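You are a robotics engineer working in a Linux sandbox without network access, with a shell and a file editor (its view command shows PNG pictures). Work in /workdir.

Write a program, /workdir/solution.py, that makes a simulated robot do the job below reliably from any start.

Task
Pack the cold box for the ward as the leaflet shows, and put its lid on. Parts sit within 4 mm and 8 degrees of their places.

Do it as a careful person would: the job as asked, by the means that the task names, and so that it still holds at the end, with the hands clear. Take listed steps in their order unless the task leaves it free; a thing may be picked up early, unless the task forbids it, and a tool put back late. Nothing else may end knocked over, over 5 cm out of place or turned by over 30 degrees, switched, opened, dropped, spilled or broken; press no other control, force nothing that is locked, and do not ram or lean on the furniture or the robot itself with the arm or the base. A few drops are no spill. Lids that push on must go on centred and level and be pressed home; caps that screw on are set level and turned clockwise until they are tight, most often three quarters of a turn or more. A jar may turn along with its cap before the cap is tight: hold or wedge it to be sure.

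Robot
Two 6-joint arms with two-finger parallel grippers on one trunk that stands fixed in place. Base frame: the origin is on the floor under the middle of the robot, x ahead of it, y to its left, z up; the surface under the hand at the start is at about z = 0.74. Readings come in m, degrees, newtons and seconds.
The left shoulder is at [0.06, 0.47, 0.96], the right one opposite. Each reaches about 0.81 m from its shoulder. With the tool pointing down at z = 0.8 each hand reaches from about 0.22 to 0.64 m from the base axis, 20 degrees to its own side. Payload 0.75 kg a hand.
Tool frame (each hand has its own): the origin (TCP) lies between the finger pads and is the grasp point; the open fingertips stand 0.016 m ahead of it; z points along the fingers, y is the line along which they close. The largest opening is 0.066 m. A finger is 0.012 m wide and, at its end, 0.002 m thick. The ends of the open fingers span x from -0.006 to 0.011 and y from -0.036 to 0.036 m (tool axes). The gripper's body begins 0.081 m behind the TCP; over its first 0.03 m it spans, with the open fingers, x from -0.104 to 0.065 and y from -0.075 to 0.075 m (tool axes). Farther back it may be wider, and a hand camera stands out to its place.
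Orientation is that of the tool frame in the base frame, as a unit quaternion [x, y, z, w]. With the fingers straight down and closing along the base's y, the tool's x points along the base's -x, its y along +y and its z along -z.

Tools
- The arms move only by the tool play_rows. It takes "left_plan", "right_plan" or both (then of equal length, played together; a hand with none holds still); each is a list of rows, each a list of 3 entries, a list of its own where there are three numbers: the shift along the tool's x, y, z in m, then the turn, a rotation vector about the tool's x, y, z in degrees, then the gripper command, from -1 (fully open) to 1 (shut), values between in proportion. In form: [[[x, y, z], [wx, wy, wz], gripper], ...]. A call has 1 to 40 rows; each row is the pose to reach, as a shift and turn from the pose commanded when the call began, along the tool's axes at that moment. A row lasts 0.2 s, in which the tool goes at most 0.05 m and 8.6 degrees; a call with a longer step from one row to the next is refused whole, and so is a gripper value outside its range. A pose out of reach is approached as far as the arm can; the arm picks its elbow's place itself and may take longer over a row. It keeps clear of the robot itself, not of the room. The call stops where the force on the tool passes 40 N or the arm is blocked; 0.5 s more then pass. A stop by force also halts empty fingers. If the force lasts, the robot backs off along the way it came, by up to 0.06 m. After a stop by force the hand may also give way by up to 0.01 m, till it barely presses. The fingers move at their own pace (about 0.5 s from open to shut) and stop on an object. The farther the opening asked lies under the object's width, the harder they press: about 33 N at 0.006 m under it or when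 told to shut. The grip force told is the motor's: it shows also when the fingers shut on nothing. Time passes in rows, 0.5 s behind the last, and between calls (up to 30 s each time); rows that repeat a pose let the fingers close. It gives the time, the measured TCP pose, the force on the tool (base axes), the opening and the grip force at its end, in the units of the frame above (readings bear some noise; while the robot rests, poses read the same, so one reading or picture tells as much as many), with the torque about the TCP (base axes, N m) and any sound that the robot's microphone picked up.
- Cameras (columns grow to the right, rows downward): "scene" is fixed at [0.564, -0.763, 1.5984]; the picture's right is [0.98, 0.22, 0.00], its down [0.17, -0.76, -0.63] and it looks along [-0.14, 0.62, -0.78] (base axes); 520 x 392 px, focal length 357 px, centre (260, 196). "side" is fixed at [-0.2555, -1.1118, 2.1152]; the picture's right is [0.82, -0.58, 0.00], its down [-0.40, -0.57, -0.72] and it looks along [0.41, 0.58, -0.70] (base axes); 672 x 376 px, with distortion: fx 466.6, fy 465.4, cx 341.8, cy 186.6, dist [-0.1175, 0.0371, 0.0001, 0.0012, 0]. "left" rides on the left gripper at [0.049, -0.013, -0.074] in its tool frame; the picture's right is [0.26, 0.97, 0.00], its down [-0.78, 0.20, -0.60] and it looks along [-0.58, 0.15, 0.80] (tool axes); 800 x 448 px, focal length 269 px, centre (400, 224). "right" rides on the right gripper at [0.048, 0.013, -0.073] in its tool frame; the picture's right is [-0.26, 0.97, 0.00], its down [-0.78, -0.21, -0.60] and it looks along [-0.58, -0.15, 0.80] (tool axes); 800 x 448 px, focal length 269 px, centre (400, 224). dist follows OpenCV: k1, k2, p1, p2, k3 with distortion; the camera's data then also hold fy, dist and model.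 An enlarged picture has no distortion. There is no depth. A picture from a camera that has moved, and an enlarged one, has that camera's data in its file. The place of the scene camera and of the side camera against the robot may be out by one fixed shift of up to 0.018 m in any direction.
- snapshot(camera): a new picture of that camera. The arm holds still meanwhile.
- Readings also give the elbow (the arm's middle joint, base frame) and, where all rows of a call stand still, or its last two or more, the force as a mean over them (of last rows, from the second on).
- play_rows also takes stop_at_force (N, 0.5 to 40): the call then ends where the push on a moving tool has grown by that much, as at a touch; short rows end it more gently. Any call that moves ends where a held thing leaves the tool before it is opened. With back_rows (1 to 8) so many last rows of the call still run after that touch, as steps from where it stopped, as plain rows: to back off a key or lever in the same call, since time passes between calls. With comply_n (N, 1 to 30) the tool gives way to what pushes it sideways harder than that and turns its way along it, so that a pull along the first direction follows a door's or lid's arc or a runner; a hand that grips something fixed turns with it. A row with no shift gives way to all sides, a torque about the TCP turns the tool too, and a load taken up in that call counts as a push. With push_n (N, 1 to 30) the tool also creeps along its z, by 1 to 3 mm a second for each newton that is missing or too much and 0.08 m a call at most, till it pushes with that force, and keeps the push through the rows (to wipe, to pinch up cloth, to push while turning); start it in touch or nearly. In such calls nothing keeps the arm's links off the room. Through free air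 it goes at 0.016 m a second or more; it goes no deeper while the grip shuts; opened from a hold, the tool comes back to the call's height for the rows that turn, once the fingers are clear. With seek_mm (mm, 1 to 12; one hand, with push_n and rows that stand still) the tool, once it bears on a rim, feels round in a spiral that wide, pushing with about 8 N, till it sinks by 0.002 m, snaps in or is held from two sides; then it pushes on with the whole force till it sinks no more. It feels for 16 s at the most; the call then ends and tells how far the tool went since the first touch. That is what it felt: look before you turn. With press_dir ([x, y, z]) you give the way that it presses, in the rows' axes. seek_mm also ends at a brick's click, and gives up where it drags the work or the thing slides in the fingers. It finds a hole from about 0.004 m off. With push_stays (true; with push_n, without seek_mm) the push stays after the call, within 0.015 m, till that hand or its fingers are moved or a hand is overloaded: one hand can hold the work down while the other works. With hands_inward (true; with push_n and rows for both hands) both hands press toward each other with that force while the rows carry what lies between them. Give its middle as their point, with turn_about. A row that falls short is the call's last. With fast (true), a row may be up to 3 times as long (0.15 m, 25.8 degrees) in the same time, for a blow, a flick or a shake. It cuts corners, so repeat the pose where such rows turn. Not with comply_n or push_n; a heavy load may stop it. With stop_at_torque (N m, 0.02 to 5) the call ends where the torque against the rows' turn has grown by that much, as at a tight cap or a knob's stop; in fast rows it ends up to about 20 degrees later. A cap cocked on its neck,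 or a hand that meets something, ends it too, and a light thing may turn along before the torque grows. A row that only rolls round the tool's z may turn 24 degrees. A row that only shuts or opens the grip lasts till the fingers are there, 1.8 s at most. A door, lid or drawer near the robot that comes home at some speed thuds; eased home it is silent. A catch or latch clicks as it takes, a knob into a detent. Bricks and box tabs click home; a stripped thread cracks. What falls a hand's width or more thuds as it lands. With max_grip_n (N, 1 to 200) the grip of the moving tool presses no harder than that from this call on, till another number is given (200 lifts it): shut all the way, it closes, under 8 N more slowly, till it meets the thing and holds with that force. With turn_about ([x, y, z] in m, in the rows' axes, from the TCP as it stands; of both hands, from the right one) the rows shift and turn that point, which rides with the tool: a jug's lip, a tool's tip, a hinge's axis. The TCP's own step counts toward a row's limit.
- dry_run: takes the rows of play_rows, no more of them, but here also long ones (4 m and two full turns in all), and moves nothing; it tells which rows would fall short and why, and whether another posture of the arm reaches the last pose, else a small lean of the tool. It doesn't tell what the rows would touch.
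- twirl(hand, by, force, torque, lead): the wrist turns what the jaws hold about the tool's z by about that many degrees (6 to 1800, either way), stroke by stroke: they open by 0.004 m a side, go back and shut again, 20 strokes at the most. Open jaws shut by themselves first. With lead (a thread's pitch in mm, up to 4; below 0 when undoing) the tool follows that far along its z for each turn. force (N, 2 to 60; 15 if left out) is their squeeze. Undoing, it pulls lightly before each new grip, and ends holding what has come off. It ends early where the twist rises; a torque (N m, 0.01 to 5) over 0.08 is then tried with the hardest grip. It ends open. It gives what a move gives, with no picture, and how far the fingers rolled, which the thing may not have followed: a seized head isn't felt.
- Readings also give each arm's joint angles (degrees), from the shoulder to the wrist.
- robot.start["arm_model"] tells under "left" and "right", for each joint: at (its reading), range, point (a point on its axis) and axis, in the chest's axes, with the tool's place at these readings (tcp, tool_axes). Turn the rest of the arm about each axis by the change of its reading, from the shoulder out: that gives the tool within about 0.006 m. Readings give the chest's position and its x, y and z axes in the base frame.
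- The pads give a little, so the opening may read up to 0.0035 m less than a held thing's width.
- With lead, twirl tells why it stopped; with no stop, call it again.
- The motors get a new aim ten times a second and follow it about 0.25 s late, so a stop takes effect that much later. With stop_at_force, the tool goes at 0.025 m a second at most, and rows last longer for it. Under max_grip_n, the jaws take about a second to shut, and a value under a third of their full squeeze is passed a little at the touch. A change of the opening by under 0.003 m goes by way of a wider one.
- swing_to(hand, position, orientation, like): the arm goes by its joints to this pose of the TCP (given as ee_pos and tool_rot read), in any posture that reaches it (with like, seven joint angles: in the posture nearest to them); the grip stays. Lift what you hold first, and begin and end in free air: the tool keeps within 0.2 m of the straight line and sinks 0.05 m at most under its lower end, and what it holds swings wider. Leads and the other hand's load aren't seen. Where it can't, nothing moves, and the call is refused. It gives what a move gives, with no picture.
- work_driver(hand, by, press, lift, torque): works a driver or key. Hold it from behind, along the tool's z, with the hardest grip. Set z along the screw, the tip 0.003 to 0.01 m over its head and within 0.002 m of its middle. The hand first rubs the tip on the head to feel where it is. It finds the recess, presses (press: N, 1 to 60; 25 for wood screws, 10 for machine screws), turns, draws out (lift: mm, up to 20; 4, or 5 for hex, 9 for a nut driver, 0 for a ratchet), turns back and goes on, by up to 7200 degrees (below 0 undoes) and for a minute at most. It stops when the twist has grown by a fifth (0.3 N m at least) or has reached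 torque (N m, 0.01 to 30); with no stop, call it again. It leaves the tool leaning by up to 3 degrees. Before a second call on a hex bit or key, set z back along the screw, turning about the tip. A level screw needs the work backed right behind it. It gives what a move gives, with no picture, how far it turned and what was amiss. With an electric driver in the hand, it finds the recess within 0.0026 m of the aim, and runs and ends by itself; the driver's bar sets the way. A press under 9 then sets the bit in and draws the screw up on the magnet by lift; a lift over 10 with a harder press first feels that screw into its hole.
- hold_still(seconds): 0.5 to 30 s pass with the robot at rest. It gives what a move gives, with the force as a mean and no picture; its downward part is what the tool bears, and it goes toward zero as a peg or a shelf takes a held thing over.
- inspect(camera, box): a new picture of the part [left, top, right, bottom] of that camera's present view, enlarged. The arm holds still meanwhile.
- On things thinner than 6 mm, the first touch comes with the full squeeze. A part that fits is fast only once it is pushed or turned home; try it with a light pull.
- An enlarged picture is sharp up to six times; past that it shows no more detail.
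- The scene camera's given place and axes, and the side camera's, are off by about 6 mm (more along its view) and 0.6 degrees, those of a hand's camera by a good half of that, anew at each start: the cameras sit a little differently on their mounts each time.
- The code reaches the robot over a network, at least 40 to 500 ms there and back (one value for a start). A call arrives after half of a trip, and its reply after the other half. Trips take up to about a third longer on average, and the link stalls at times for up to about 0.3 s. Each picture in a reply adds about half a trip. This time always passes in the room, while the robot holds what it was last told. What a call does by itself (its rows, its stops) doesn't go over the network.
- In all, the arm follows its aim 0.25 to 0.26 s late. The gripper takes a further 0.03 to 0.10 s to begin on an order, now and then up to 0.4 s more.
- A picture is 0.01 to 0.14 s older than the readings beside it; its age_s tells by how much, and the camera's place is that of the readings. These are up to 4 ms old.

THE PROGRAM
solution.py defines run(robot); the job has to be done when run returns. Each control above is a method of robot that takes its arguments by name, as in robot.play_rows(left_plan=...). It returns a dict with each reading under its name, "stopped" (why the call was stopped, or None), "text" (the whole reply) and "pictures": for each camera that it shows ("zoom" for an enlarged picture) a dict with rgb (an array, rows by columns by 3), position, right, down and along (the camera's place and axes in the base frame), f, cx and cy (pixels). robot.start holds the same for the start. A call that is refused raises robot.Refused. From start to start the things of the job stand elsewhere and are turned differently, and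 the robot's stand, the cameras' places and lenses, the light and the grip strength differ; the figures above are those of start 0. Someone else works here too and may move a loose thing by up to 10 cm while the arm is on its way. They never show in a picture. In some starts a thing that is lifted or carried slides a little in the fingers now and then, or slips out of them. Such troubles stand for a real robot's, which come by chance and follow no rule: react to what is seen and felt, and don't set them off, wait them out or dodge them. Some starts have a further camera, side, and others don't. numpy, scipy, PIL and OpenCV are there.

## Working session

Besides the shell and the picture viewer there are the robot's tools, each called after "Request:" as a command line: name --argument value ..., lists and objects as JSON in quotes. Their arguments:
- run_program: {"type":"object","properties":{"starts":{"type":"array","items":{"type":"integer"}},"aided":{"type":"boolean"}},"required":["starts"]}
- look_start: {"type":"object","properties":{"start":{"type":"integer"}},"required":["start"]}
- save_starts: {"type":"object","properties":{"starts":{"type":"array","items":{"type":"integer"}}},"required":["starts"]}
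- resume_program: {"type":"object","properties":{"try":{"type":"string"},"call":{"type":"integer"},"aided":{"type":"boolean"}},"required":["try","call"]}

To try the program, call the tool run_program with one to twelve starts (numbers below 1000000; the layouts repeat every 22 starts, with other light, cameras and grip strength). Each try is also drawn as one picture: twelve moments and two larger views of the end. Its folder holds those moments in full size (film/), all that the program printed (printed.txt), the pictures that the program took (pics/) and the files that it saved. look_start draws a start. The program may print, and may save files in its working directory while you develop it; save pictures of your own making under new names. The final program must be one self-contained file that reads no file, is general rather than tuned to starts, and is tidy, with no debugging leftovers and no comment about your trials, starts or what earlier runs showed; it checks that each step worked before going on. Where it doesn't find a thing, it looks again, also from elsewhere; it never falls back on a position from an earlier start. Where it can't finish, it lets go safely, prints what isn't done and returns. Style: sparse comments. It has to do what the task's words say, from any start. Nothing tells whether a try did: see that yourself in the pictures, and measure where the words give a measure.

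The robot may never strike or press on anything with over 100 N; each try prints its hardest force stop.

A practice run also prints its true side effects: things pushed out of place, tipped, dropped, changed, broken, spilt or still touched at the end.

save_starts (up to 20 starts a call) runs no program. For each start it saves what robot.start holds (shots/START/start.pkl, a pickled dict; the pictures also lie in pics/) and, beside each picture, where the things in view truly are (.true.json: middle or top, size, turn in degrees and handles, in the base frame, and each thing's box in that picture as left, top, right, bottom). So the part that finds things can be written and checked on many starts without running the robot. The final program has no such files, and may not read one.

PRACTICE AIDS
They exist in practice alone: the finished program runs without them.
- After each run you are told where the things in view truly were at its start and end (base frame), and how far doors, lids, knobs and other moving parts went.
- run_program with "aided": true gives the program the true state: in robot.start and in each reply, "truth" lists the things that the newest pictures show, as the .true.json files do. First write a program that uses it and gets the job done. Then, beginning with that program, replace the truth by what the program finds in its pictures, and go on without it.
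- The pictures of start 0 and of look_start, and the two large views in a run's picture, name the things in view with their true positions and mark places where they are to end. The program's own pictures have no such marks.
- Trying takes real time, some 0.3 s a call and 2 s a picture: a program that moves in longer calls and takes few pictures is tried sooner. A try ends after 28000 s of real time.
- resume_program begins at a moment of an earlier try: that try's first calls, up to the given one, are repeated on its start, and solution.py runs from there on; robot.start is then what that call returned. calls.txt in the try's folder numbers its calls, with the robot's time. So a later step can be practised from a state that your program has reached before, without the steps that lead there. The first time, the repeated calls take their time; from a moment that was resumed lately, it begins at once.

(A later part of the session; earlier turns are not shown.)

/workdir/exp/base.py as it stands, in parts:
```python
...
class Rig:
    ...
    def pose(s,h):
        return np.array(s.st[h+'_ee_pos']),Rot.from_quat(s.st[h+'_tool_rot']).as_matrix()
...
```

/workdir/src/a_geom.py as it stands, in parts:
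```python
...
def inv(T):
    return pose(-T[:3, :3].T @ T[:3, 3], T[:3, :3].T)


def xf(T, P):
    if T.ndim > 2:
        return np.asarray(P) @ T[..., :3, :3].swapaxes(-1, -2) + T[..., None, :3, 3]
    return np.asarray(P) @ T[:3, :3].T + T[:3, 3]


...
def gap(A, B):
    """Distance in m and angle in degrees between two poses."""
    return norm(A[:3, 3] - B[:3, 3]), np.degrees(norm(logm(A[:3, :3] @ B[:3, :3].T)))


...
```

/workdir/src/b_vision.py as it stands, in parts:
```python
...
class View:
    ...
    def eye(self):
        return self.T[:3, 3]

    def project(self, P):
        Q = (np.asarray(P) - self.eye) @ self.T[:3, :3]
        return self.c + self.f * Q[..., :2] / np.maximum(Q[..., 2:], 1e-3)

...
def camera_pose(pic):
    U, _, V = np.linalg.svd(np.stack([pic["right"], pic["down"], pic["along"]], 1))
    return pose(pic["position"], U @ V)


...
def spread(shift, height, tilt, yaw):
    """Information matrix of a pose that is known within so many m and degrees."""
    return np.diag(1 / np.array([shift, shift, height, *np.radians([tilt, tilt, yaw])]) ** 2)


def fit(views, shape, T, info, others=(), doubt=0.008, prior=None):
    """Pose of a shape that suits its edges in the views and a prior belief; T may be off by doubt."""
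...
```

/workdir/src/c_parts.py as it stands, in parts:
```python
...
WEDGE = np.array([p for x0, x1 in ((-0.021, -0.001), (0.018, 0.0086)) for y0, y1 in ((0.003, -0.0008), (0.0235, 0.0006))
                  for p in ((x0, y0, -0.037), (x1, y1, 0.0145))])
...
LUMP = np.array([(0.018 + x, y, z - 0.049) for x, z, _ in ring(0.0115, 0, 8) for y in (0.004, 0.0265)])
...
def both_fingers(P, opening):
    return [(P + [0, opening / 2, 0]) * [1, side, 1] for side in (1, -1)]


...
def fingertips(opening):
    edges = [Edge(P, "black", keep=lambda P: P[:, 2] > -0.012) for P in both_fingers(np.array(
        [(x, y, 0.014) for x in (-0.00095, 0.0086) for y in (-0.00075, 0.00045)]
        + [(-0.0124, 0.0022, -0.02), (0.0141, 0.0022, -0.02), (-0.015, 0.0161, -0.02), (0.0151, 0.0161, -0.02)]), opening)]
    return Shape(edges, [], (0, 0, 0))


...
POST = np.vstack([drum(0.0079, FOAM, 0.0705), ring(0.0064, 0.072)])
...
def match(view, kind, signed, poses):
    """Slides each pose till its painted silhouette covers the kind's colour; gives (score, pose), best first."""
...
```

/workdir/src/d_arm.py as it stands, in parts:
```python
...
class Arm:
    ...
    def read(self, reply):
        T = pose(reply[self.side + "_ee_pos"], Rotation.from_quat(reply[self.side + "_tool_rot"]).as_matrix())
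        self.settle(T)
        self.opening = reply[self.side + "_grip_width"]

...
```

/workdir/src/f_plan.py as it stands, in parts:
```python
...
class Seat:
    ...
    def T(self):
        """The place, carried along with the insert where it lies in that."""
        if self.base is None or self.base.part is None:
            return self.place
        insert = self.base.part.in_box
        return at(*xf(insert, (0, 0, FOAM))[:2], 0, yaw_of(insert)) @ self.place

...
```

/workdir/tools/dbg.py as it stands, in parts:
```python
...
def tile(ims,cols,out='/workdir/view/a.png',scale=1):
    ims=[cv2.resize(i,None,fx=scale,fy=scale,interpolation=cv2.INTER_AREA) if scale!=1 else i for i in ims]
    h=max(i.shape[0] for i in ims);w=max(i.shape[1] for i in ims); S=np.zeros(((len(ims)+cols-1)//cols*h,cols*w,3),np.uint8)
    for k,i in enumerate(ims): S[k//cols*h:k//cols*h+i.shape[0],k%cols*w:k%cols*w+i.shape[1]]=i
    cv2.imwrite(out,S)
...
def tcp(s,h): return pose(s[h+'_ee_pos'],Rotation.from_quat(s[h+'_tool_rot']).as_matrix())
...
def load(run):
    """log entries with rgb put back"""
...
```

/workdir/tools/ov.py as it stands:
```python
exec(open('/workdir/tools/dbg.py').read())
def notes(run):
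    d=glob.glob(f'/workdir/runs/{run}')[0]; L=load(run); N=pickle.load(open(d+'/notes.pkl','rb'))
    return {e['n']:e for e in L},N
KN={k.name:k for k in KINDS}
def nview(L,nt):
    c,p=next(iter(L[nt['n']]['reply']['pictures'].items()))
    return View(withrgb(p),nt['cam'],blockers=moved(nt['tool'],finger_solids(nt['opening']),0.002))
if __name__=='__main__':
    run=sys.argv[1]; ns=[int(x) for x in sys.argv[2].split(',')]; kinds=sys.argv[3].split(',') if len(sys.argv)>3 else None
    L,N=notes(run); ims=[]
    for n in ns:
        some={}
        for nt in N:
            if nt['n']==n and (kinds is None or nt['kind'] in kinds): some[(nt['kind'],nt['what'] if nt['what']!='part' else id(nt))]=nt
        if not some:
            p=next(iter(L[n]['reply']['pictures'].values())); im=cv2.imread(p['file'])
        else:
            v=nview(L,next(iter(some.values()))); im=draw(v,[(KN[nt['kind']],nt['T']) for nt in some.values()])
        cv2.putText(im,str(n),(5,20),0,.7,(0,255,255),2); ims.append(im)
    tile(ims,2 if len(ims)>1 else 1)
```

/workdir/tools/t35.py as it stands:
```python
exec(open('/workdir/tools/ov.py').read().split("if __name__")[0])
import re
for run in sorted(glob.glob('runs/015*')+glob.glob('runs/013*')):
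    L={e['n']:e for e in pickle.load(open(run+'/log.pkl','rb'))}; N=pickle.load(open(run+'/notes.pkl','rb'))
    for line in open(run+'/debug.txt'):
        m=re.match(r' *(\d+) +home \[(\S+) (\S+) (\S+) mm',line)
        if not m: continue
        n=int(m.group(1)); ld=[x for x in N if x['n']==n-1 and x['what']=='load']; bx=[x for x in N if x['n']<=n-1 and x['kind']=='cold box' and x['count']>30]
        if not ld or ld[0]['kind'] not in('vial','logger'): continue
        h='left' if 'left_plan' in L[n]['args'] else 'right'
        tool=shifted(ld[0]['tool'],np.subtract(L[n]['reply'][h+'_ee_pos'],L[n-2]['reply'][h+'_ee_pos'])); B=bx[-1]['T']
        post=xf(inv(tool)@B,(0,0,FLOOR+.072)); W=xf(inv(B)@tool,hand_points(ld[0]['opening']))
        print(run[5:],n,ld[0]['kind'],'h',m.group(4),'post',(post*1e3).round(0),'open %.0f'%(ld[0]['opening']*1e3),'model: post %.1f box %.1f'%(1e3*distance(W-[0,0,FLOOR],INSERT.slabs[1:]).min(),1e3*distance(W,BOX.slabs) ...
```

View /workdir/view/a.png

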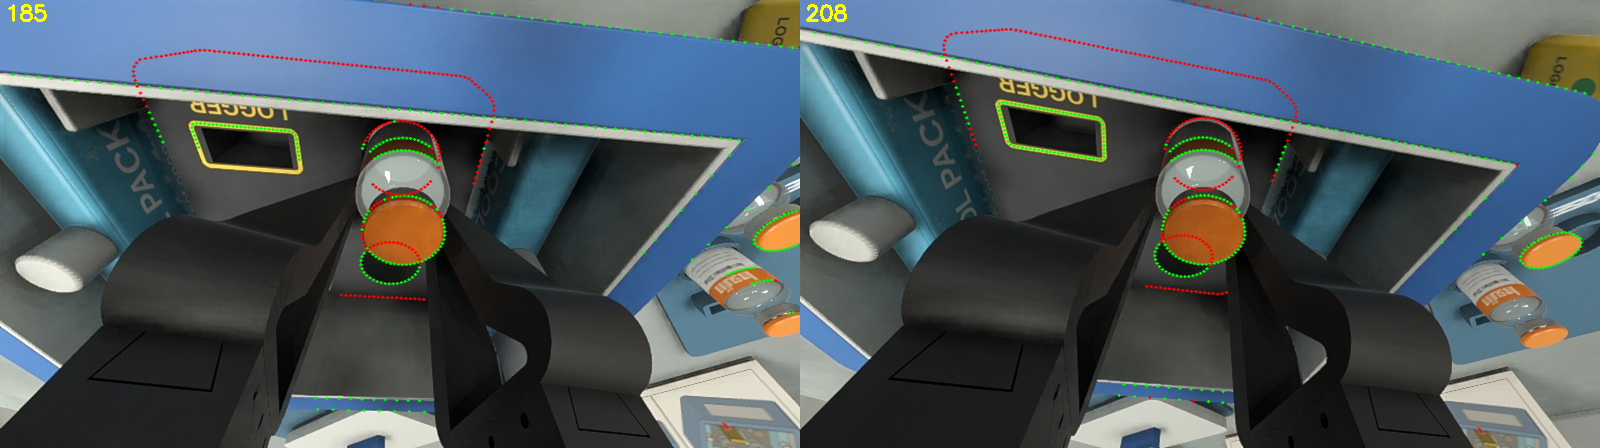

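```bash
cd /workdir && python3 tools/t35.py | cut -c1-150; python3 - <<'E'
exec(open('/workdir/tools/ov.py').read().split("if __name__")[0])
import re
for run in ['015_start9','015_start0','015_start5','015_start2','015_start17']:
    L={e['n']:e for e in pickle.load(open('runs/'+run+'/log.pkl','rb'))}; N=pickle.load(open('runs/'+run+'/notes.pkl','rb'))
    for line in open('runs/'+run+'/debug.txt'):
        m=re.match(r' *(\d+) +home \[(\S+) (\S+) (\S+) mm',line)
        if not m: continue
        n=int(m.group(1)); ld=[x for x in N if x['n']==n-1 and x['what']=='load']
        if not ld or ld[0]['kind'] not in('vial','logger'): continue
        h='left' if 'left_plan' in L[n]['args'] else 'right'
        r=L[n]['reply']; r0=L[n-2]['reply']; R=tcp(r,h)[:3,:3]
        F=R.T@(np.array(r[h+'_contact_force'])); tau=R.T@np.array(r[h+'_wrist_torque'])
        print(run[4:],n,m.group(4),'F',F.round(0),'tau',tau.round(2),'pt',(np.cross(F,tau)/(F@F)*1e3).round(0),np.array(r[h+'_joint angles']).round(0))
E
```

```text
013_start0 142 vial h -0.7 post [-26. -29. -23.] open 28 model: post 3.1 box 8.1 [2.0, -2.7, 11.4]
013_start0 164 vial h -0.4 post [ 25.  32. -30.] open 28 model: post 2.5 box 12.3 [-1.1, 0.4, 6.9]
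013_start0 186 vial h -0.0 post [ 33. -23. -30.] open 28 model: post 8.6 box 8.2 [-5.1, 7.4, 11.7]
013_start0 206 logger h -0.7 post [-28.  31.  -7.] open 29 model: post 10.1 box 5.6 [-0.6, 0.7, 5.7]
013_start1 136 vial h -0.9 post [-24. -32. -23.] open 28 model: post 1.1 box 11.0 [-1.5, 1.6, 11.7]
013_start1 173 vial h -0.1 post [ 32. -32. -27.] open 28 model: post 9.0 box 4.7 [-3.6, 3.2, 9.3]
013_start1 228 vial h -0.1 post [-31. -23. -25.] open 28 model: post 8.2 box 3.3 [-2.0, -3.7, 12.2]
015_start0 128 vial h -0.9 post [-28. -31. -27.] open 28 model: post 4.5 box 6.4 [2.2, -2.0, 12.4]
015_start0 147 vial h -1.3 post [ 22.  32. -33.] open 28 model: post -0.7 box 8.0 [-1.0, 2.6, 7.7]
015_start0 170 vial h -0.1 post [ 29. -22. -31.] open 28 model: post 5.8 box 8.0 [1.3, -0.8, 9.7]
015_start0 198 logger h -2.5 post [-32.  31.  -2.] open 29 model: post 15.5 box 4.7 [0.9, -2.8, 5.2]
015_start0 269 logger h 0.1 post [-38.  29.   6.] open 29 model: post 24.2 box 3.2 [1.0, -1.6, 11.7]
015_start0 298 logger h -0.2 post [ 36. -31. -15.] open 29 model: post 14.1 box 6.1 [0.0, -0.3, 12.9]
015_start17 220 vial h -1.3 post [-26. -30. -25.] open 28 model: post 2.2 box 8.9 [0.8, -1.5, 16.1]
015_start17 248 vial h -0.0 post [ 33. -29. -29.] open 29 model: post 8.5 box 2.8 [-1.6, 4.6, 13.5]
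015_start17 267 vial h -0.8 post [ 35.  28. -29.] open 28 model: post 9.6 box 3.0 [-1.3, 2.6, 11.4]
015_start17 331 logger h -1.8 post [-24.  31. -17.] open 28 model: post 3.2 box 14.4 [-0.1, 1.0, 8.3]
015_start2 183 vial h 0.1 post [-29. -34. -25.] open 28 model: post 5.1 box 3.2 [0.8, 0.1, 10.0]
015_start2 204 vial h -0.4 post [ 34.  20. -32.] open 29 model: post 8.1 box 6.8 [-3.7, 5.9, 9.1]
015_start2 224 vial h -1.7 post [-30.  21. -28.] open 28 model: post 5.1 box 6.5 [1.2, -0.6, 12.4]
015_start2 248 logger h -1.3 post [-25.  32. -16.] open 29 model: post 4.5 box 14.6 [0.8, 0.7, 12.3]
015_start5 213 vial h -0.9 post [-29. -28. -26.] open 28 model: post 5.9 box 4.3 [-2.0, 4.7, 13.5]
015_start5 236 vial h -0.5 post [ 29. -32. -15.] open 28 model: post 7.5 box 8.3 [-2.7, 5.1, 10.0]
015_start5 284 vial h -0.3 post [ 33.  33. -19.] open 28 model: post 10.4 box 6.2 [-0.5, 1.7, 10.1]
015_start5 304 logger h -1.5 post [-24.  32. -16.] open 29 model: post 3.2 box 15.7 [1.1, -1.2, 9.9]
015_start9 186 vial h 7.7 post [-31. -28. -15.] open 26 model: post 10.0 box 9.8 [-6.3, 9.1, 21.1]
015_start9 197 vial h 8.4 post [-32. -25. -14.] open 26 model: post 11.0 box 10.1 [-7.6, 12.9, 20.1]
015_start9 209 vial h 13.6 post [-28. -29.  -9.] open 26 model: post 9.8 box 16.2 [-6.8, 12.0, 29.0]
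015_start9 224 vial h 9.5 post [-31. -26. -13.] open 26 model: post 10.4 box 12.0 [-7.1, 10.2, 21.5]
015_start9 261 vial h 15.0 post [-24. -34.  -6.] open 26 model: post 8.8 box 19.6 [-6.6, 12.8, 29.4]
015_start9 274 vial h 9.8 post [-30. -27. -12.] open 26 model: post 10.5 box 12.4 [-7.5, 10.2, 21.7]
015_start9 285 vial h 9.5 post [-30. -26. -12.] open 26 model: post 10.6 box 12.4 [-5.7, 9.0, 22.5]
015_start9 314 vial h 11.5 post [-30. -25. -12.] open 26 model: post 10.2 box 12.1 [-8.0, 12.2, 24.1]
015_start9 325 vial h 11.0 post [-30. -24. -12.] open 26 model: post 10.4 box 11.8 [-7.5, 10.6, 21.5]
015_start9 336 vial h 10.9 post [-30. -25. -13.] open 26 model: post 9.7 box 11.8 [-7.7, 11.2, 23.7]
015_start9 351 vial h 11.1 post [-30. -25. -12.] open 25 model: post 10.0 box 12.2 [-8.4, 13.4, 24.5]
015_start9 404 vial h 9.6 post [-31. -26. -13.] open 26 model: post 10.2 box 11.9 [-10.6, 14.4, 21.7]
start9 186 7.7 F [ 11.  -0. -21.] tau [ 0.43 -0.45  0.39] pt [-17. -24.  -9.] [54. 43.  0. 74.  1. 64.  0.]
start9 197 8.4 F [ 15.   2. -20.] tau [ 0.41 -0.46  0.33] pt [-14. -21. -12.] [55. 42.  0. 74.  0. 63.  1.]
start9 209 13.6 F [ 13.   2. -29.] tau [ 0.74 -0.35  0.51] pt [ -9. -28.  -6.] [55. 42.  0. 73.  1. 64.  6.]
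start9 224 9.5 F [ 13.   0. -21.] tau [ 0.48 -0.33  0.41] pt [-12. -25.  -7.] [55. 43.  0. 72.  1. 65.  1.]
start9 261 15.0 F [ 13.   4. -30.] tau [ 0.93 -0.2   0.21] pt [ -5. -28.  -6.] [54. 42.  0. 73.  1. 65. 10.]
start9 274 9.8 F [ 13.  -0. -22.] tau [ 0.54 -0.33  0.38] pt [-11. -26.  -7.] [55. 43.  0. 73.  0. 65.  1.]
start9 285 9.5 F [ 11.   1. -22.] tau [ 0.49 -0.41  0.46] pt [-15. -26.  -8.] [55. 43.  0. 72.  1. 65.  1.]
start9 314 11.5 F [ 15.   0. -24.] tau [ 0.59 -0.34  0.4 ] pt [-10. -25.  -7.] [55. 43.  0. 72.  1. 65.  0.]
start9 325 11.0 F [ 13.  -0. -22.] tau [ 0.48 -0.36  0.42] pt [-12. -25.  -7.] [55. 43.  0. 73.  1. 64.  1.]
start9 336 10.9 F [ 13.   0. -24.] tau [ 0.54 -0.37  0.36] pt [-12. -24.  -7.] [55. 43.  0. 73.  1. 64.  1.]
start9 351 11.1 F [ 16.   1. -25.] tau [ 0.47 -0.47  0.46] pt [-13. -22.  -9.] [55. 43.  0. 73.  1. 64.  1.]
start9 404 9.6 F [ 18.  -0. -22.] tau [ 0.43 -0.44  0.43] pt [-12. -22. -10.] [55. 44.  0. 71.  1. 66.  0.]
start0 128 -0.9 F [ -3.   2. -12.] tau [0.19 0.22 0.09] pt [ 18. -13.  -6.] [ 58.  53.   0.  55.  -1.  71. -20.]
start0 147 -1.3 F [ 0. -0. -8.] tau [-0.09  0.29 -0.04] pt [36. 11.  2.] [ 64.  52.   0.  58.   2.  54. -10.]
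start0 170 -0.1 F [-4.  1. -9.] tau [0.   0.31 0.1 ] pt [ 30.   4. -12.] [59. 56.  0. 51.  0. 58. -4.]
start0 198 -2.5 F [-4.  0. -4.] tau [-0.06  0.09 -0.  ] pt [ 10.   6. -10.] [ 62.  38.   0.  82.   5.  43. -18.]
start0 269 0.1 F [ -5.   1. -11.] tau [-0.08  0.21 -0.03] pt [16.  6. -7.] [ 62.  38.   0.  81.   5.  48. -17.]
start0 298 -0.2 F [ -1.   0. -13.] tau [-0.27  0.26  0.11] pt [21. 21. -0.] [ 61.  41.   0.  76.   5.  62. -47.]
start5 213 -0.9 F [  2.   4. -14.] tau [-0.15  0.25  0.04] pt [17. 10.  5.] [63. 37.  0. 86. -1. 54. 57.]
start5 236 -0.5 F [  3.   5. -10.] tau [-0.22  0.2   0.14] pt [20. 14. 12.] [58. 42.  0. 73. -2. 62. 51.]
start5 284 -0.3 F [ -0.   1. -10.] tau [-0.31  0.2   0.05] pt [20. 30.  3.] [61. 52.  0. 54. -2. 69. 60.]
start5 304 -1.5 F [ -1.  -2. -10.] tau [-0.35  0.23  0.05] pt [22. 35. -9.] [66. 46.  0. 67. -0. 64. 63.]
start2 183 0.1 F [ -0.   0. -10.] tau [ 0.06  0.16 -0.07] pt [15. -7. -1.] [66. 50.  0. 59.  3. 70. 73.]
start2 204 -0.4 F [  3.   3. -11.] tau [-0.01  0.18  0.02] pt [15.  0.  5.] [64. 45.  0. 71. -8. 49. 41.]
start2 224 -1.7 F [  2.   2. -12.] tau [ 0.51 -0.13  0.06] pt [-10. -40.  -7.] [  60.   41.    0.   78.   -5.   55. -110.]
start2 248 -1.3 F [ -1.   0. -12.] tau [-0.25  0.16  0.01] pt [13. 20. -0.] [66. 45.  0. 68.  2. 64. 57.]
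start17 220 -1.3 F [ -2.  -0. -16.] tau [ 0.12  0.29 -0.02] pt [18. -8. -2.] [55. 42.  0. 76.  0. 63. -7.]
start17 248 -0.0 F [  3.   1. -14.] tau [0.13 0.39 0.03] pt [26. -9.  6.] [56. 51.  0. 60.  1. 64. -7.]
start17 267 -0.8 F [  2.  -0. -12.] tau [0.07 0.35 0.02] pt [29. -6.  4.] [62. 50.  0. 62.  1. 63. -6.]
start17 331 -1.8 F [ 1.  0. -8.] tau [-0.05  0.18  0.09] pt [22.  4.  3.] [62. 41.  0. 76.  0. 64. -2.]
```

```bash
cd /workdir && python3 - <<'E'
exec(open('/workdir/tools/ov.py').read().split("if __name__")[0])
ims=[]
for run,ns in (('015_start9',(175,183,185)),('015_start17',(209,217,219))):
    L,N=notes(run)
    for n in ns:
        while not L[n]['reply']['pictures']: n-=1
        p=next(iter(L[n]['reply']['pictures'].values())); im=cv2.imread(p['file']); im=(255*(im/255.)**.6).astype('u1')
        cv2.putText(im,run+' '+str(n),(5,20),0,.7,(0,255,255),2); ims.append(im)
tile([ims[i] for i in(0,3,1,4,2,5)],2)
E
```

```text
(no output)
```

View /workdir/view/a.png

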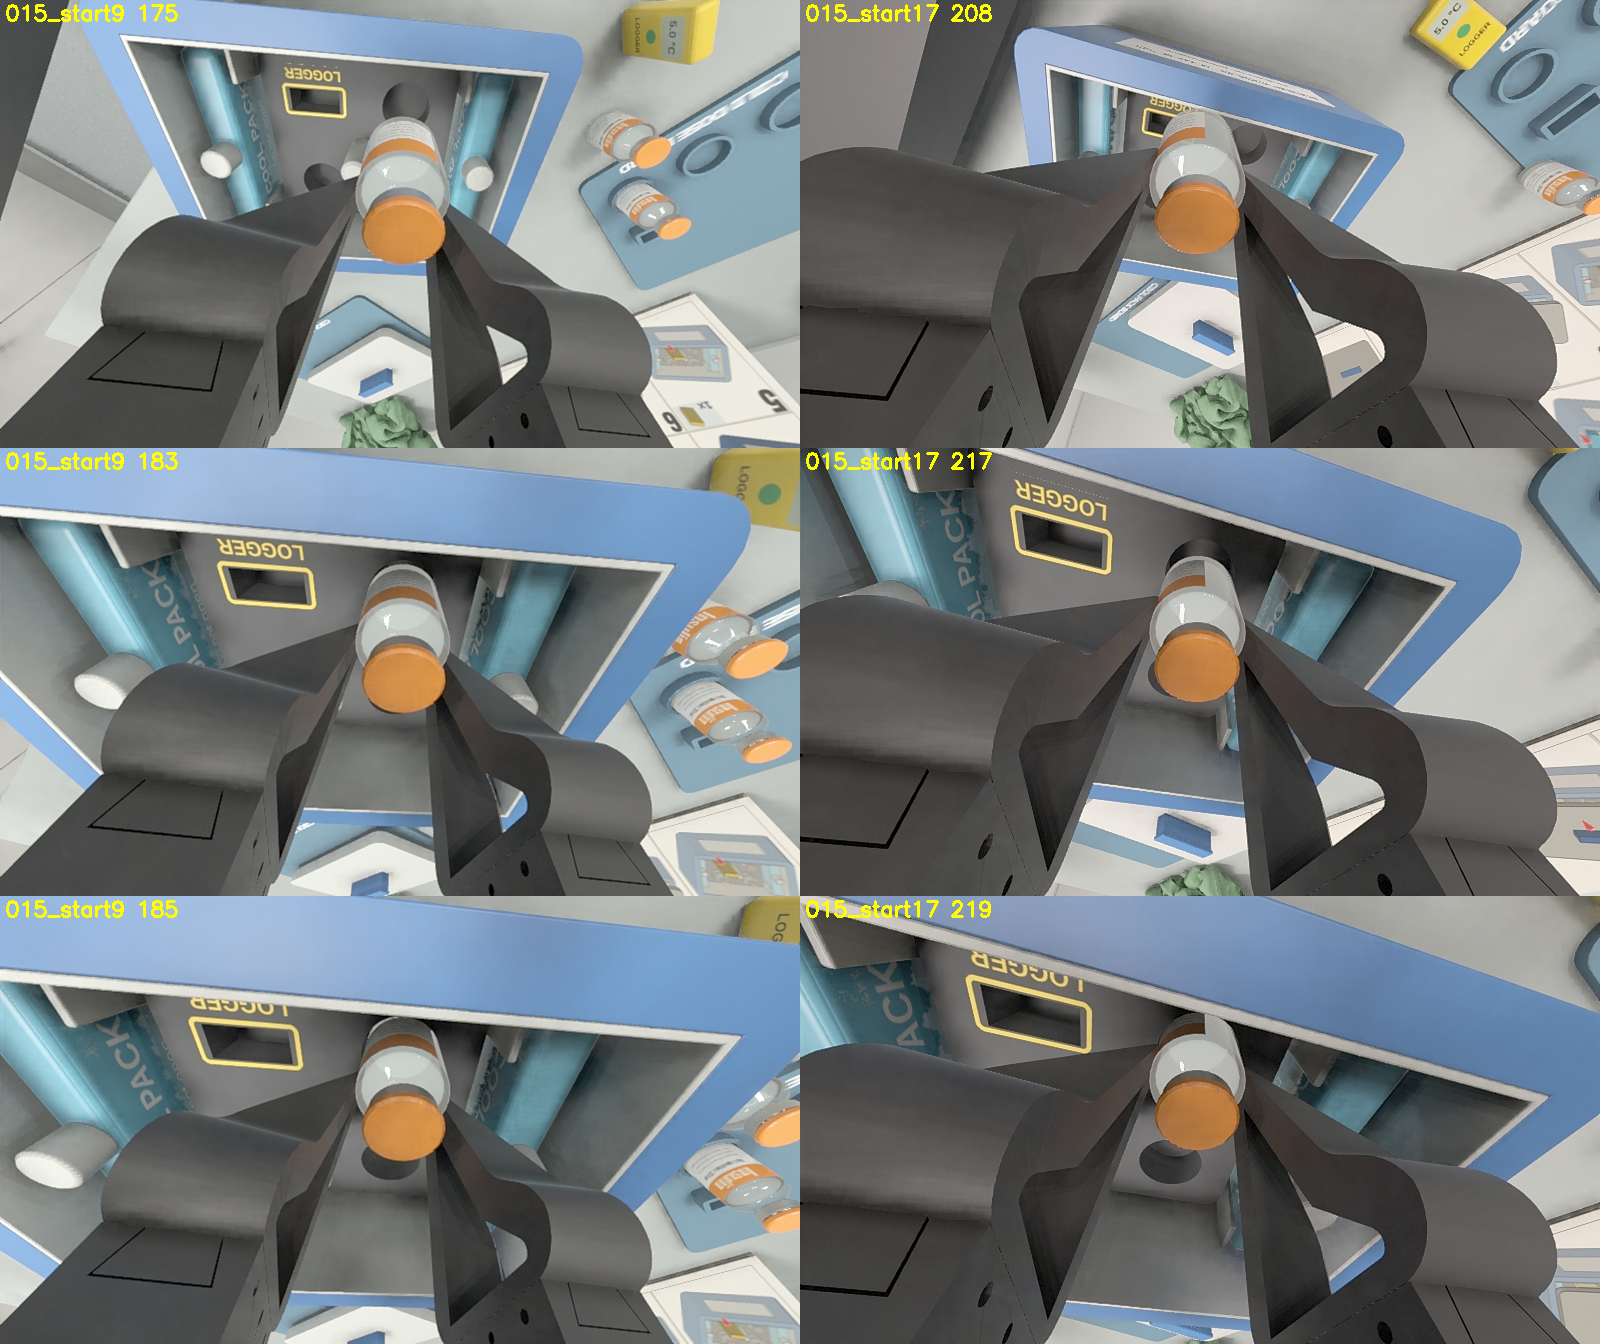

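```bash
cd /workdir && for s in 9 17 0 5 2 1; do echo $s $(grep -o "open [0-9.]*" runs/015_start$s/debug.txt | awk '{printf "%.0f\n",$2}' | uniq | head -12 | tr '\n' ' '); done; python3 - <<'E'
exec(open('/workdir/tools/ov.py').read().split("if __name__")[0])
ims=[]
for run,n in (('015_start9',175),('015_start17',208),('015_start9',185),('015_start17',219)):
    L,N=notes(run); nt=[x for x in N if x['n']==n and x['what']=='load'][0]; v=nview(L,nt)
    print((inv(nt['tool'])@nt['cam'])[:3,3]*1e3, v.f, (inv(nt['tool'])@nt['T'])[:3,3]*1e3)
    im=(255*(v.rgb[...,::-1]/255.)**.6).astype('u1').copy()
    for C,col in((WEDGE,(0,255,0)),(LUMP,(0,0,255))):
        for P in both_fingers(C,nt['opening']):
            h=cv2.convexHull(v.project(xf(nt['tool'],P)).astype('i4')); cv2.polylines(im,[h],True,col,1)
    ins=[x for x in N if x['n']<=n and x['kind']=='vial insert' and x['what']=='part'][-1]
    cv2.polylines(im,[cv2.convexHull(v.project(xf(ins['T'],POST)).astype('i4'))],True,(255,255,0),1)
    ims.append(im)
tile(ims,2)
E
```

```text
9 16 12 26 25 26 25 27 26
17 16 15 14 16 15 28 29 28 29 28 16 29
0 16 14 13 28 29 30 29 14
5 28 11 16 15 28 29 14
2 28 11 16 14 28 29 28 29 14
1 16 15 16 15 16
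[ 46.3804 -12.4417 -71.6651] 268.8 [ 3.7342 -0.3354 41.2305]
[ 44.1565  -9.46   -72.8417] 268.8 [ 4.2314  0.1814 40.9939]
[ 46.3804 -12.4417 -71.6651] 268.8 [ 3.8049 -0.4346 41.03  ]
[ 44.1565  -9.46   -72.8417] 268.8 [ 4.2395  0.1592 40.9564]
```

View /workdir/view/a.png

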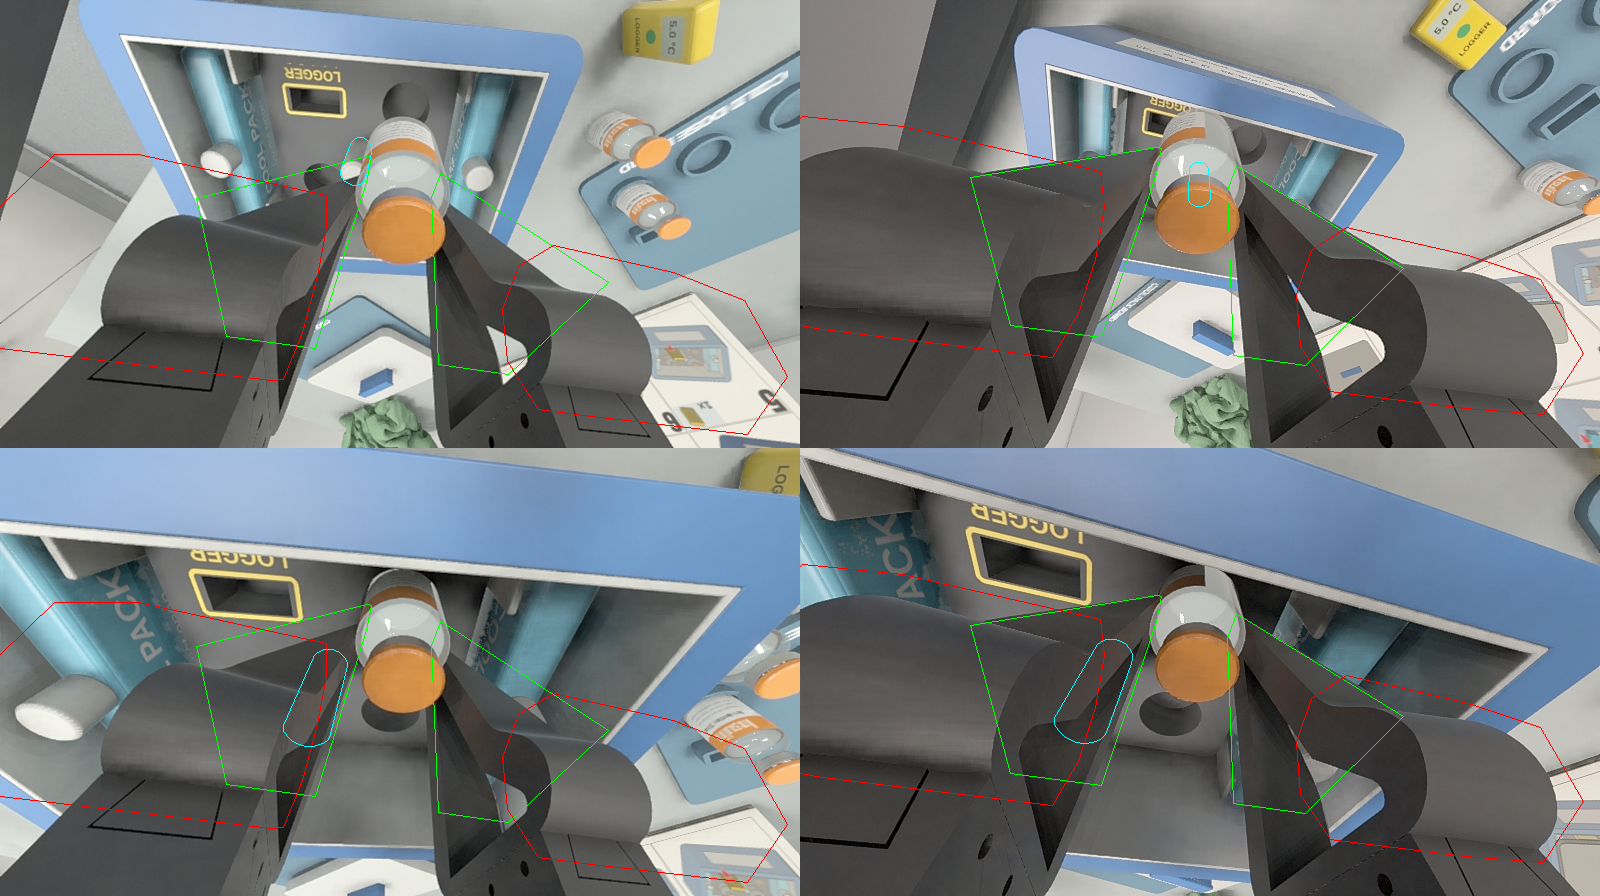

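```bash
cd /workdir && cat > tools/t37.py <<'E'
exec(open('/workdir/tools/dbg.py').read())
ims=[]
for s in range(40):
    st=pickle.load(open(f'/workdir/shots/{s}/start.pkl','rb')); out=[]
    for side in('left','right'):
        pic=st['pictures'][side]; T=tcp(st,side); M=inv(T)@camera_pose(pic); v=View(pic,M); sh=fingertips(st[side+'_grip_width'])
        F0=fit([v],sh,np.eye(4),spread(0.003,0.003,.2,.2),doubt=.006)
        Fs=[fit([v],sh,pose(d),spread(0.006,0.006,.2,.2),doubt=.005,prior=np.eye(4)) for d in itertools.product((-.008,0,.008),(-.008,0,.008),(-.005,.005))]
        F=max(Fs,key=lambda F:F.merit)
        out.append('%s %3d %.2f %-20s best %3d %.2f %-20s n=%2d'%(side[0],F0.count,F0.share,(F0.T[:3,3]*1e3).round(1),F.count,F.share,(F.T[:3,3]*1e3).round(1),sum(gap(G.T,F.T)[0]<.001 for G in Fs)))
    print('%2d'%s,' | '.join(out))
E
python3 tools/t37.py
```

```text
 0 l 101 1.00 [ 2.2  4.1 -5.1]     best 101 1.00 [ 2.2  4.1 -5.1]     n=17 | r  83 0.99 [-4.4  1.3  7.6]     best  85 0.99 [-4.5  1.3  7.8]     n=14
 1 l  98 1.00 [ 4.6 -2.9 -0.9]     best  98 1.00 [ 4.6 -2.9 -0.9]     n=17 | r  83 0.99 [-4.9  0.8  4.9]     best  83 0.99 [-4.9  0.8  5.1]     n=18
 2 l  82 0.88 [0.5 0.1 1.2]        best  82 0.88 [0.5 0.1 1.2]        n=16 | r  96 0.99 [ 0.5 -4.2 -3.4]     best  96 0.99 [ 0.5 -4.2 -3.5]     n=17
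 3 l  88 0.99 [-0.5 -0.8  3.9]     best  88 0.99 [-0.5 -0.8  4. ]     n=16 | r 100 1.00 [ 3.   1.6 -2.8]     best 100 1.00 [ 3.1  1.6 -2.9]     n=18
 4 l  92 0.99 [ 1.7 -0.4  1.6]     best  92 0.99 [ 1.7 -0.4  1.6]     n=18 | r  93 1.00 [ 3.6 -4.6  0.8]     best  93 1.00 [ 3.6 -4.6  0.8]     n=16
 5 l 100 1.00 [ 3.   1.8 -3.8]     best  99 0.99 [ 3.   1.9 -3.9]     n=18 | r  92 1.00 [0.8 1.2 2. ]        best  92 1.00 [0.8 1.2 2. ]        n=18
 6 l  98 1.00 [ 2.1  5.  -3.9]     best  98 1.00 [ 2.2  5.  -3.9]     n=12 | r  98 0.97 [ 4.6 -0.6 -3.2]     best  98 0.97 [ 4.6 -0.6 -3.3]     n=18
 7 l  89 1.00 [-0.8 -0.7  2.1]     best  89 1.00 [-0.9 -0.7  2.2]     n=18 | r  90 0.97 [4.4 0.8 1.5]        best  90 0.97 [4.4 0.8 1.5]        n=13
 8 l  90 1.00 [0.6 1.9 2.4]        best  90 1.00 [0.6 2.  2.4]        n=18 | r  95 1.00 [-1.9  2.8 -1.9]     best  95 1.00 [-1.9  2.8 -1.9]     n=18
 9 l  17 0.18 [-0.8  2.5  0.1]     best  85 1.00 [-10.   -0.6   6.7]  n=14 | r  97 1.00 [-2.9  0.2 -3.2]     best  97 1.00 [-2.9  0.2 -3.2]     n=18
10 l  41 0.44 [-4.   3.3 -2.2]     best  79 0.94 [-6.7  6.   2.9]     n= 9 | r  88 0.97 [1.7 2.8 2.5]        best  88 0.97 [1.7 2.8 2.5]        n=18
11 l 101 0.99 [ 4.9 -5.4 -2.8]     best 101 0.99 [ 4.9 -5.4 -2.8]     n=11 | r  82 1.00 [-2.8 -2.3  7.7]     best  82 1.00 [-2.8 -2.3  7.9]     n=18
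12 l  87 0.91 [-0.  -2.1 -2. ]     best  87 0.91 [ 0.  -2.1 -2. ]     n=18 | r  95 1.00 [ 2.7  2.3 -0.5]     best  95 1.00 [ 2.7  2.3 -0.5]     n=18
13 l  93 0.99 [2.3 0.1 0.1]        best  93 0.99 [2.3 0.1 0.1]        n=13 | r  94 0.99 [ 0.5 -1.1 -1.3]     best  94 0.99 [ 0.5 -1.1 -1.4]     n=15
14 l  85 0.86 [ 0.3 -1.4 -4. ]     best  85 0.86 [ 0.3 -1.4 -4.1]     n=16 | r  87 0.94 [-2.1  0.8 -0.2]     best  87 0.94 [-2.1  0.8 -0.2]     n=18
15 l  85 0.96 [1.3 2.6 3.8]        best  86 0.97 [1.3 2.6 3.9]        n=15 | r  91 0.98 [-0.4  0.5 -0.8]     best  91 0.98 [-0.4  0.5 -0.8]     n=15
16 l  94 0.96 [-1.9 -2.5 -2.6]     best  94 0.96 [-1.9 -2.5 -2.7]     n=18 | r  98 0.98 [ 1.8  2.7 -3.8]     best  98 0.98 [ 1.8  2.7 -3.9]     n=18
17 l  91 0.92 [ 4.9 -3.6 -1.2]     best  91 0.92 [ 4.9 -3.6 -1.2]     n=14 | r  84 0.98 [-4.6 -2.1  2.4]     best  84 0.98 [-4.6 -2.1  2.5]     n=16
18 l  89 0.98 [-5.1  2.3  0.5]     best  89 0.98 [-5.1  2.3  0.6]     n=17 | r  94 0.98 [-1.1  0.  -1.7]     best  94 0.98 [-1.1  0.  -1.7]     n=18
19 l  98 1.00 [ 4.2 -5.1 -0.9]     best  98 1.00 [ 4.2 -5.1 -0.9]     n=14 | r  90 0.98 [-1.8  1.3  0.1]     best  90 0.98 [-1.8  1.3  0.1]     n=12
20 l  86 0.96 [-2.4  4.8  1.7]     best  86 0.97 [-2.5  4.8  1.8]     n=14 | r  85 1.00 [-2.4 -4.8  4.6]     best  87 0.99 [-2.4 -4.8  4.7]     n=15
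21 l  91 0.94 [ 3.8  2.1 -2.4]     best  92 0.94 [ 3.9  2.1 -2.5]     n=11 | r  93 1.00 [ 1.8 -0.1 -0.3]     best  93 1.00 [ 1.8 -0.1 -0.3]     n=18
22 l 101 0.98 [ 6.5 -1.5 -2.7]     best 102 0.98 [ 6.6 -1.5 -2.8]     n=13 | r  92 0.99 [1.  0.1 1. ]        best  92 0.99 [1.  0.1 1. ]        n=18
23 l  93 0.99 [ 0.1  0.9 -0.1]     best  93 0.99 [ 0.1  0.9 -0.1]     n=18 | r  93 0.99 [3.7 2.4 1.5]        best  93 0.99 [3.7 2.4 1.5]        n=17
24 l  89 0.91 [ 2.3  0.2 -3.8]     best  93 0.94 [ 2.4  0.2 -3.9]     n=15 | r  81 0.93 [0.3 1.7 4.4]        best  80 0.93 [0.3 1.7 4.5]        n=16
25 l  94 1.00 [ 1.7 -1.6  0.4]     best  94 1.00 [ 1.7 -1.6  0.5]     n=18 | r  93 1.00 [ 3.8 -2.5  1.3]     best  93 1.00 [ 3.8 -2.5  1.3]     n=17
26 l  88 0.99 [-3.   0.8  2.8]     best  88 0.99 [-3.   0.8  2.9]     n=18 | r 105 1.00 [-0.2 -0.5 -7.4]     best 105 1.00 [-0.2 -0.5 -7.5]     n=18
27 l  76 0.90 [-4.9  0.1  6.8]     best  77 0.92 [-4.9  0.1  7. ]     n=15 | r  99 1.00 [ 2.7  1.2 -3.1]     best  99 1.00 [ 2.7  1.2 -3.1]     n=18
28 l  97 0.98 [ 5.2  0.9 -1.5]     best  98 0.99 [ 5.2  0.9 -1.5]     n=11 | r  93 1.00 [-0.8  1.8 -0.2]     best  93 1.00 [-0.8  1.8 -0.2]     n=18
29 l  93 0.99 [ 1.6  0.1 -0.5]     best  93 0.99 [ 1.6  0.1 -0.5]     n=18 | r  89 0.98 [-0.1  3.5  2.2]     best  89 0.98 [-0.1  3.5  2.2]     n=17
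30 l 101 1.00 [ 1.7 -4.5 -3.9]     best 101 1.00 [ 1.7 -4.5 -3.9]     n=13 | r 101 0.98 [ 3.9  2.7 -5.1]     best 102 0.98 [ 4.   2.7 -5.2]     n=18
31 l 101 1.00 [ 0.8 -5.4 -3.4]     best 101 1.00 [ 0.8 -5.5 -3.5]     n=18 | r 101 1.00 [ 1.6 -1.5 -5. ]     best 101 1.00 [ 1.6 -1.5 -5.1]     n=17
32 l 104 0.96 [ 5.1 -4.1 -5.9]     best 104 0.96 [ 5.1 -4.2 -5.9]     n=15 | r  97 1.00 [-0.1  0.8 -2.2]     best  97 1.00 [-0.1  0.8 -2.2]     n=18
33 l  97 0.99 [ 2.6 -0.1 -2.1]     best  97 0.99 [ 2.6 -0.1 -2.2]     n=18 | r  90 1.00 [2.4 0.7 3.6]        best  89 1.00 [2.4 0.7 3.6]        n=17
34 l  81 0.92 [-3.5 -3.7  3.7]     best  81 0.92 [-3.5 -3.7  3.8]     n=13 | r  93 1.00 [ 0.6 -0.9 -1. ]     best  93 1.00 [ 0.6 -0.9 -1. ]     n=18
35 l  88 0.95 [-1.9 -2.   0.2]     best  88 0.95 [-1.9 -2.   0.2]     n=18 | r 100 0.97 [ 2.7  3.9 -4.2]     best 100 0.97 [ 2.7  3.9 -4.2]     n=11
36 l  98 0.99 [ 4.4 -0.1 -1.9]     best  98 0.99 [ 4.5 -0.1 -1.9]     n=18 | r  83 1.00 [-2.3  0.9  7.7]     best  83 1.00 [-2.3  0.9  7.9]     n=16
37 l  93 0.94 [ 0.8 -1.4 -3.1]     best  93 0.94 [ 0.8 -1.4 -3.2]     n=18 | r 101 0.99 [ 5.2  4.7 -2.3]     best 102 0.99 [ 5.3  4.7 -2.4]     n=14
38 l 107 1.00 [ 2.7 -2.1 -7.7]     best 107 1.00 [ 2.7 -2.1 -7.8]     n=18 | r  86 0.98 [-3.2 -2.9  1.7]     best  86 0.98 [-3.3 -2.9  1.7]     n=18
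39 l  85 0.96 [-2.6 -3.4  3.5]     best  84 0.95 [-2.7 -3.5  3.5]     n=18 | r  86 0.98 [-3.3 -1.1  2.3]     best  86 0.98 [-3.3 -1.1  2.4]     n=16
```

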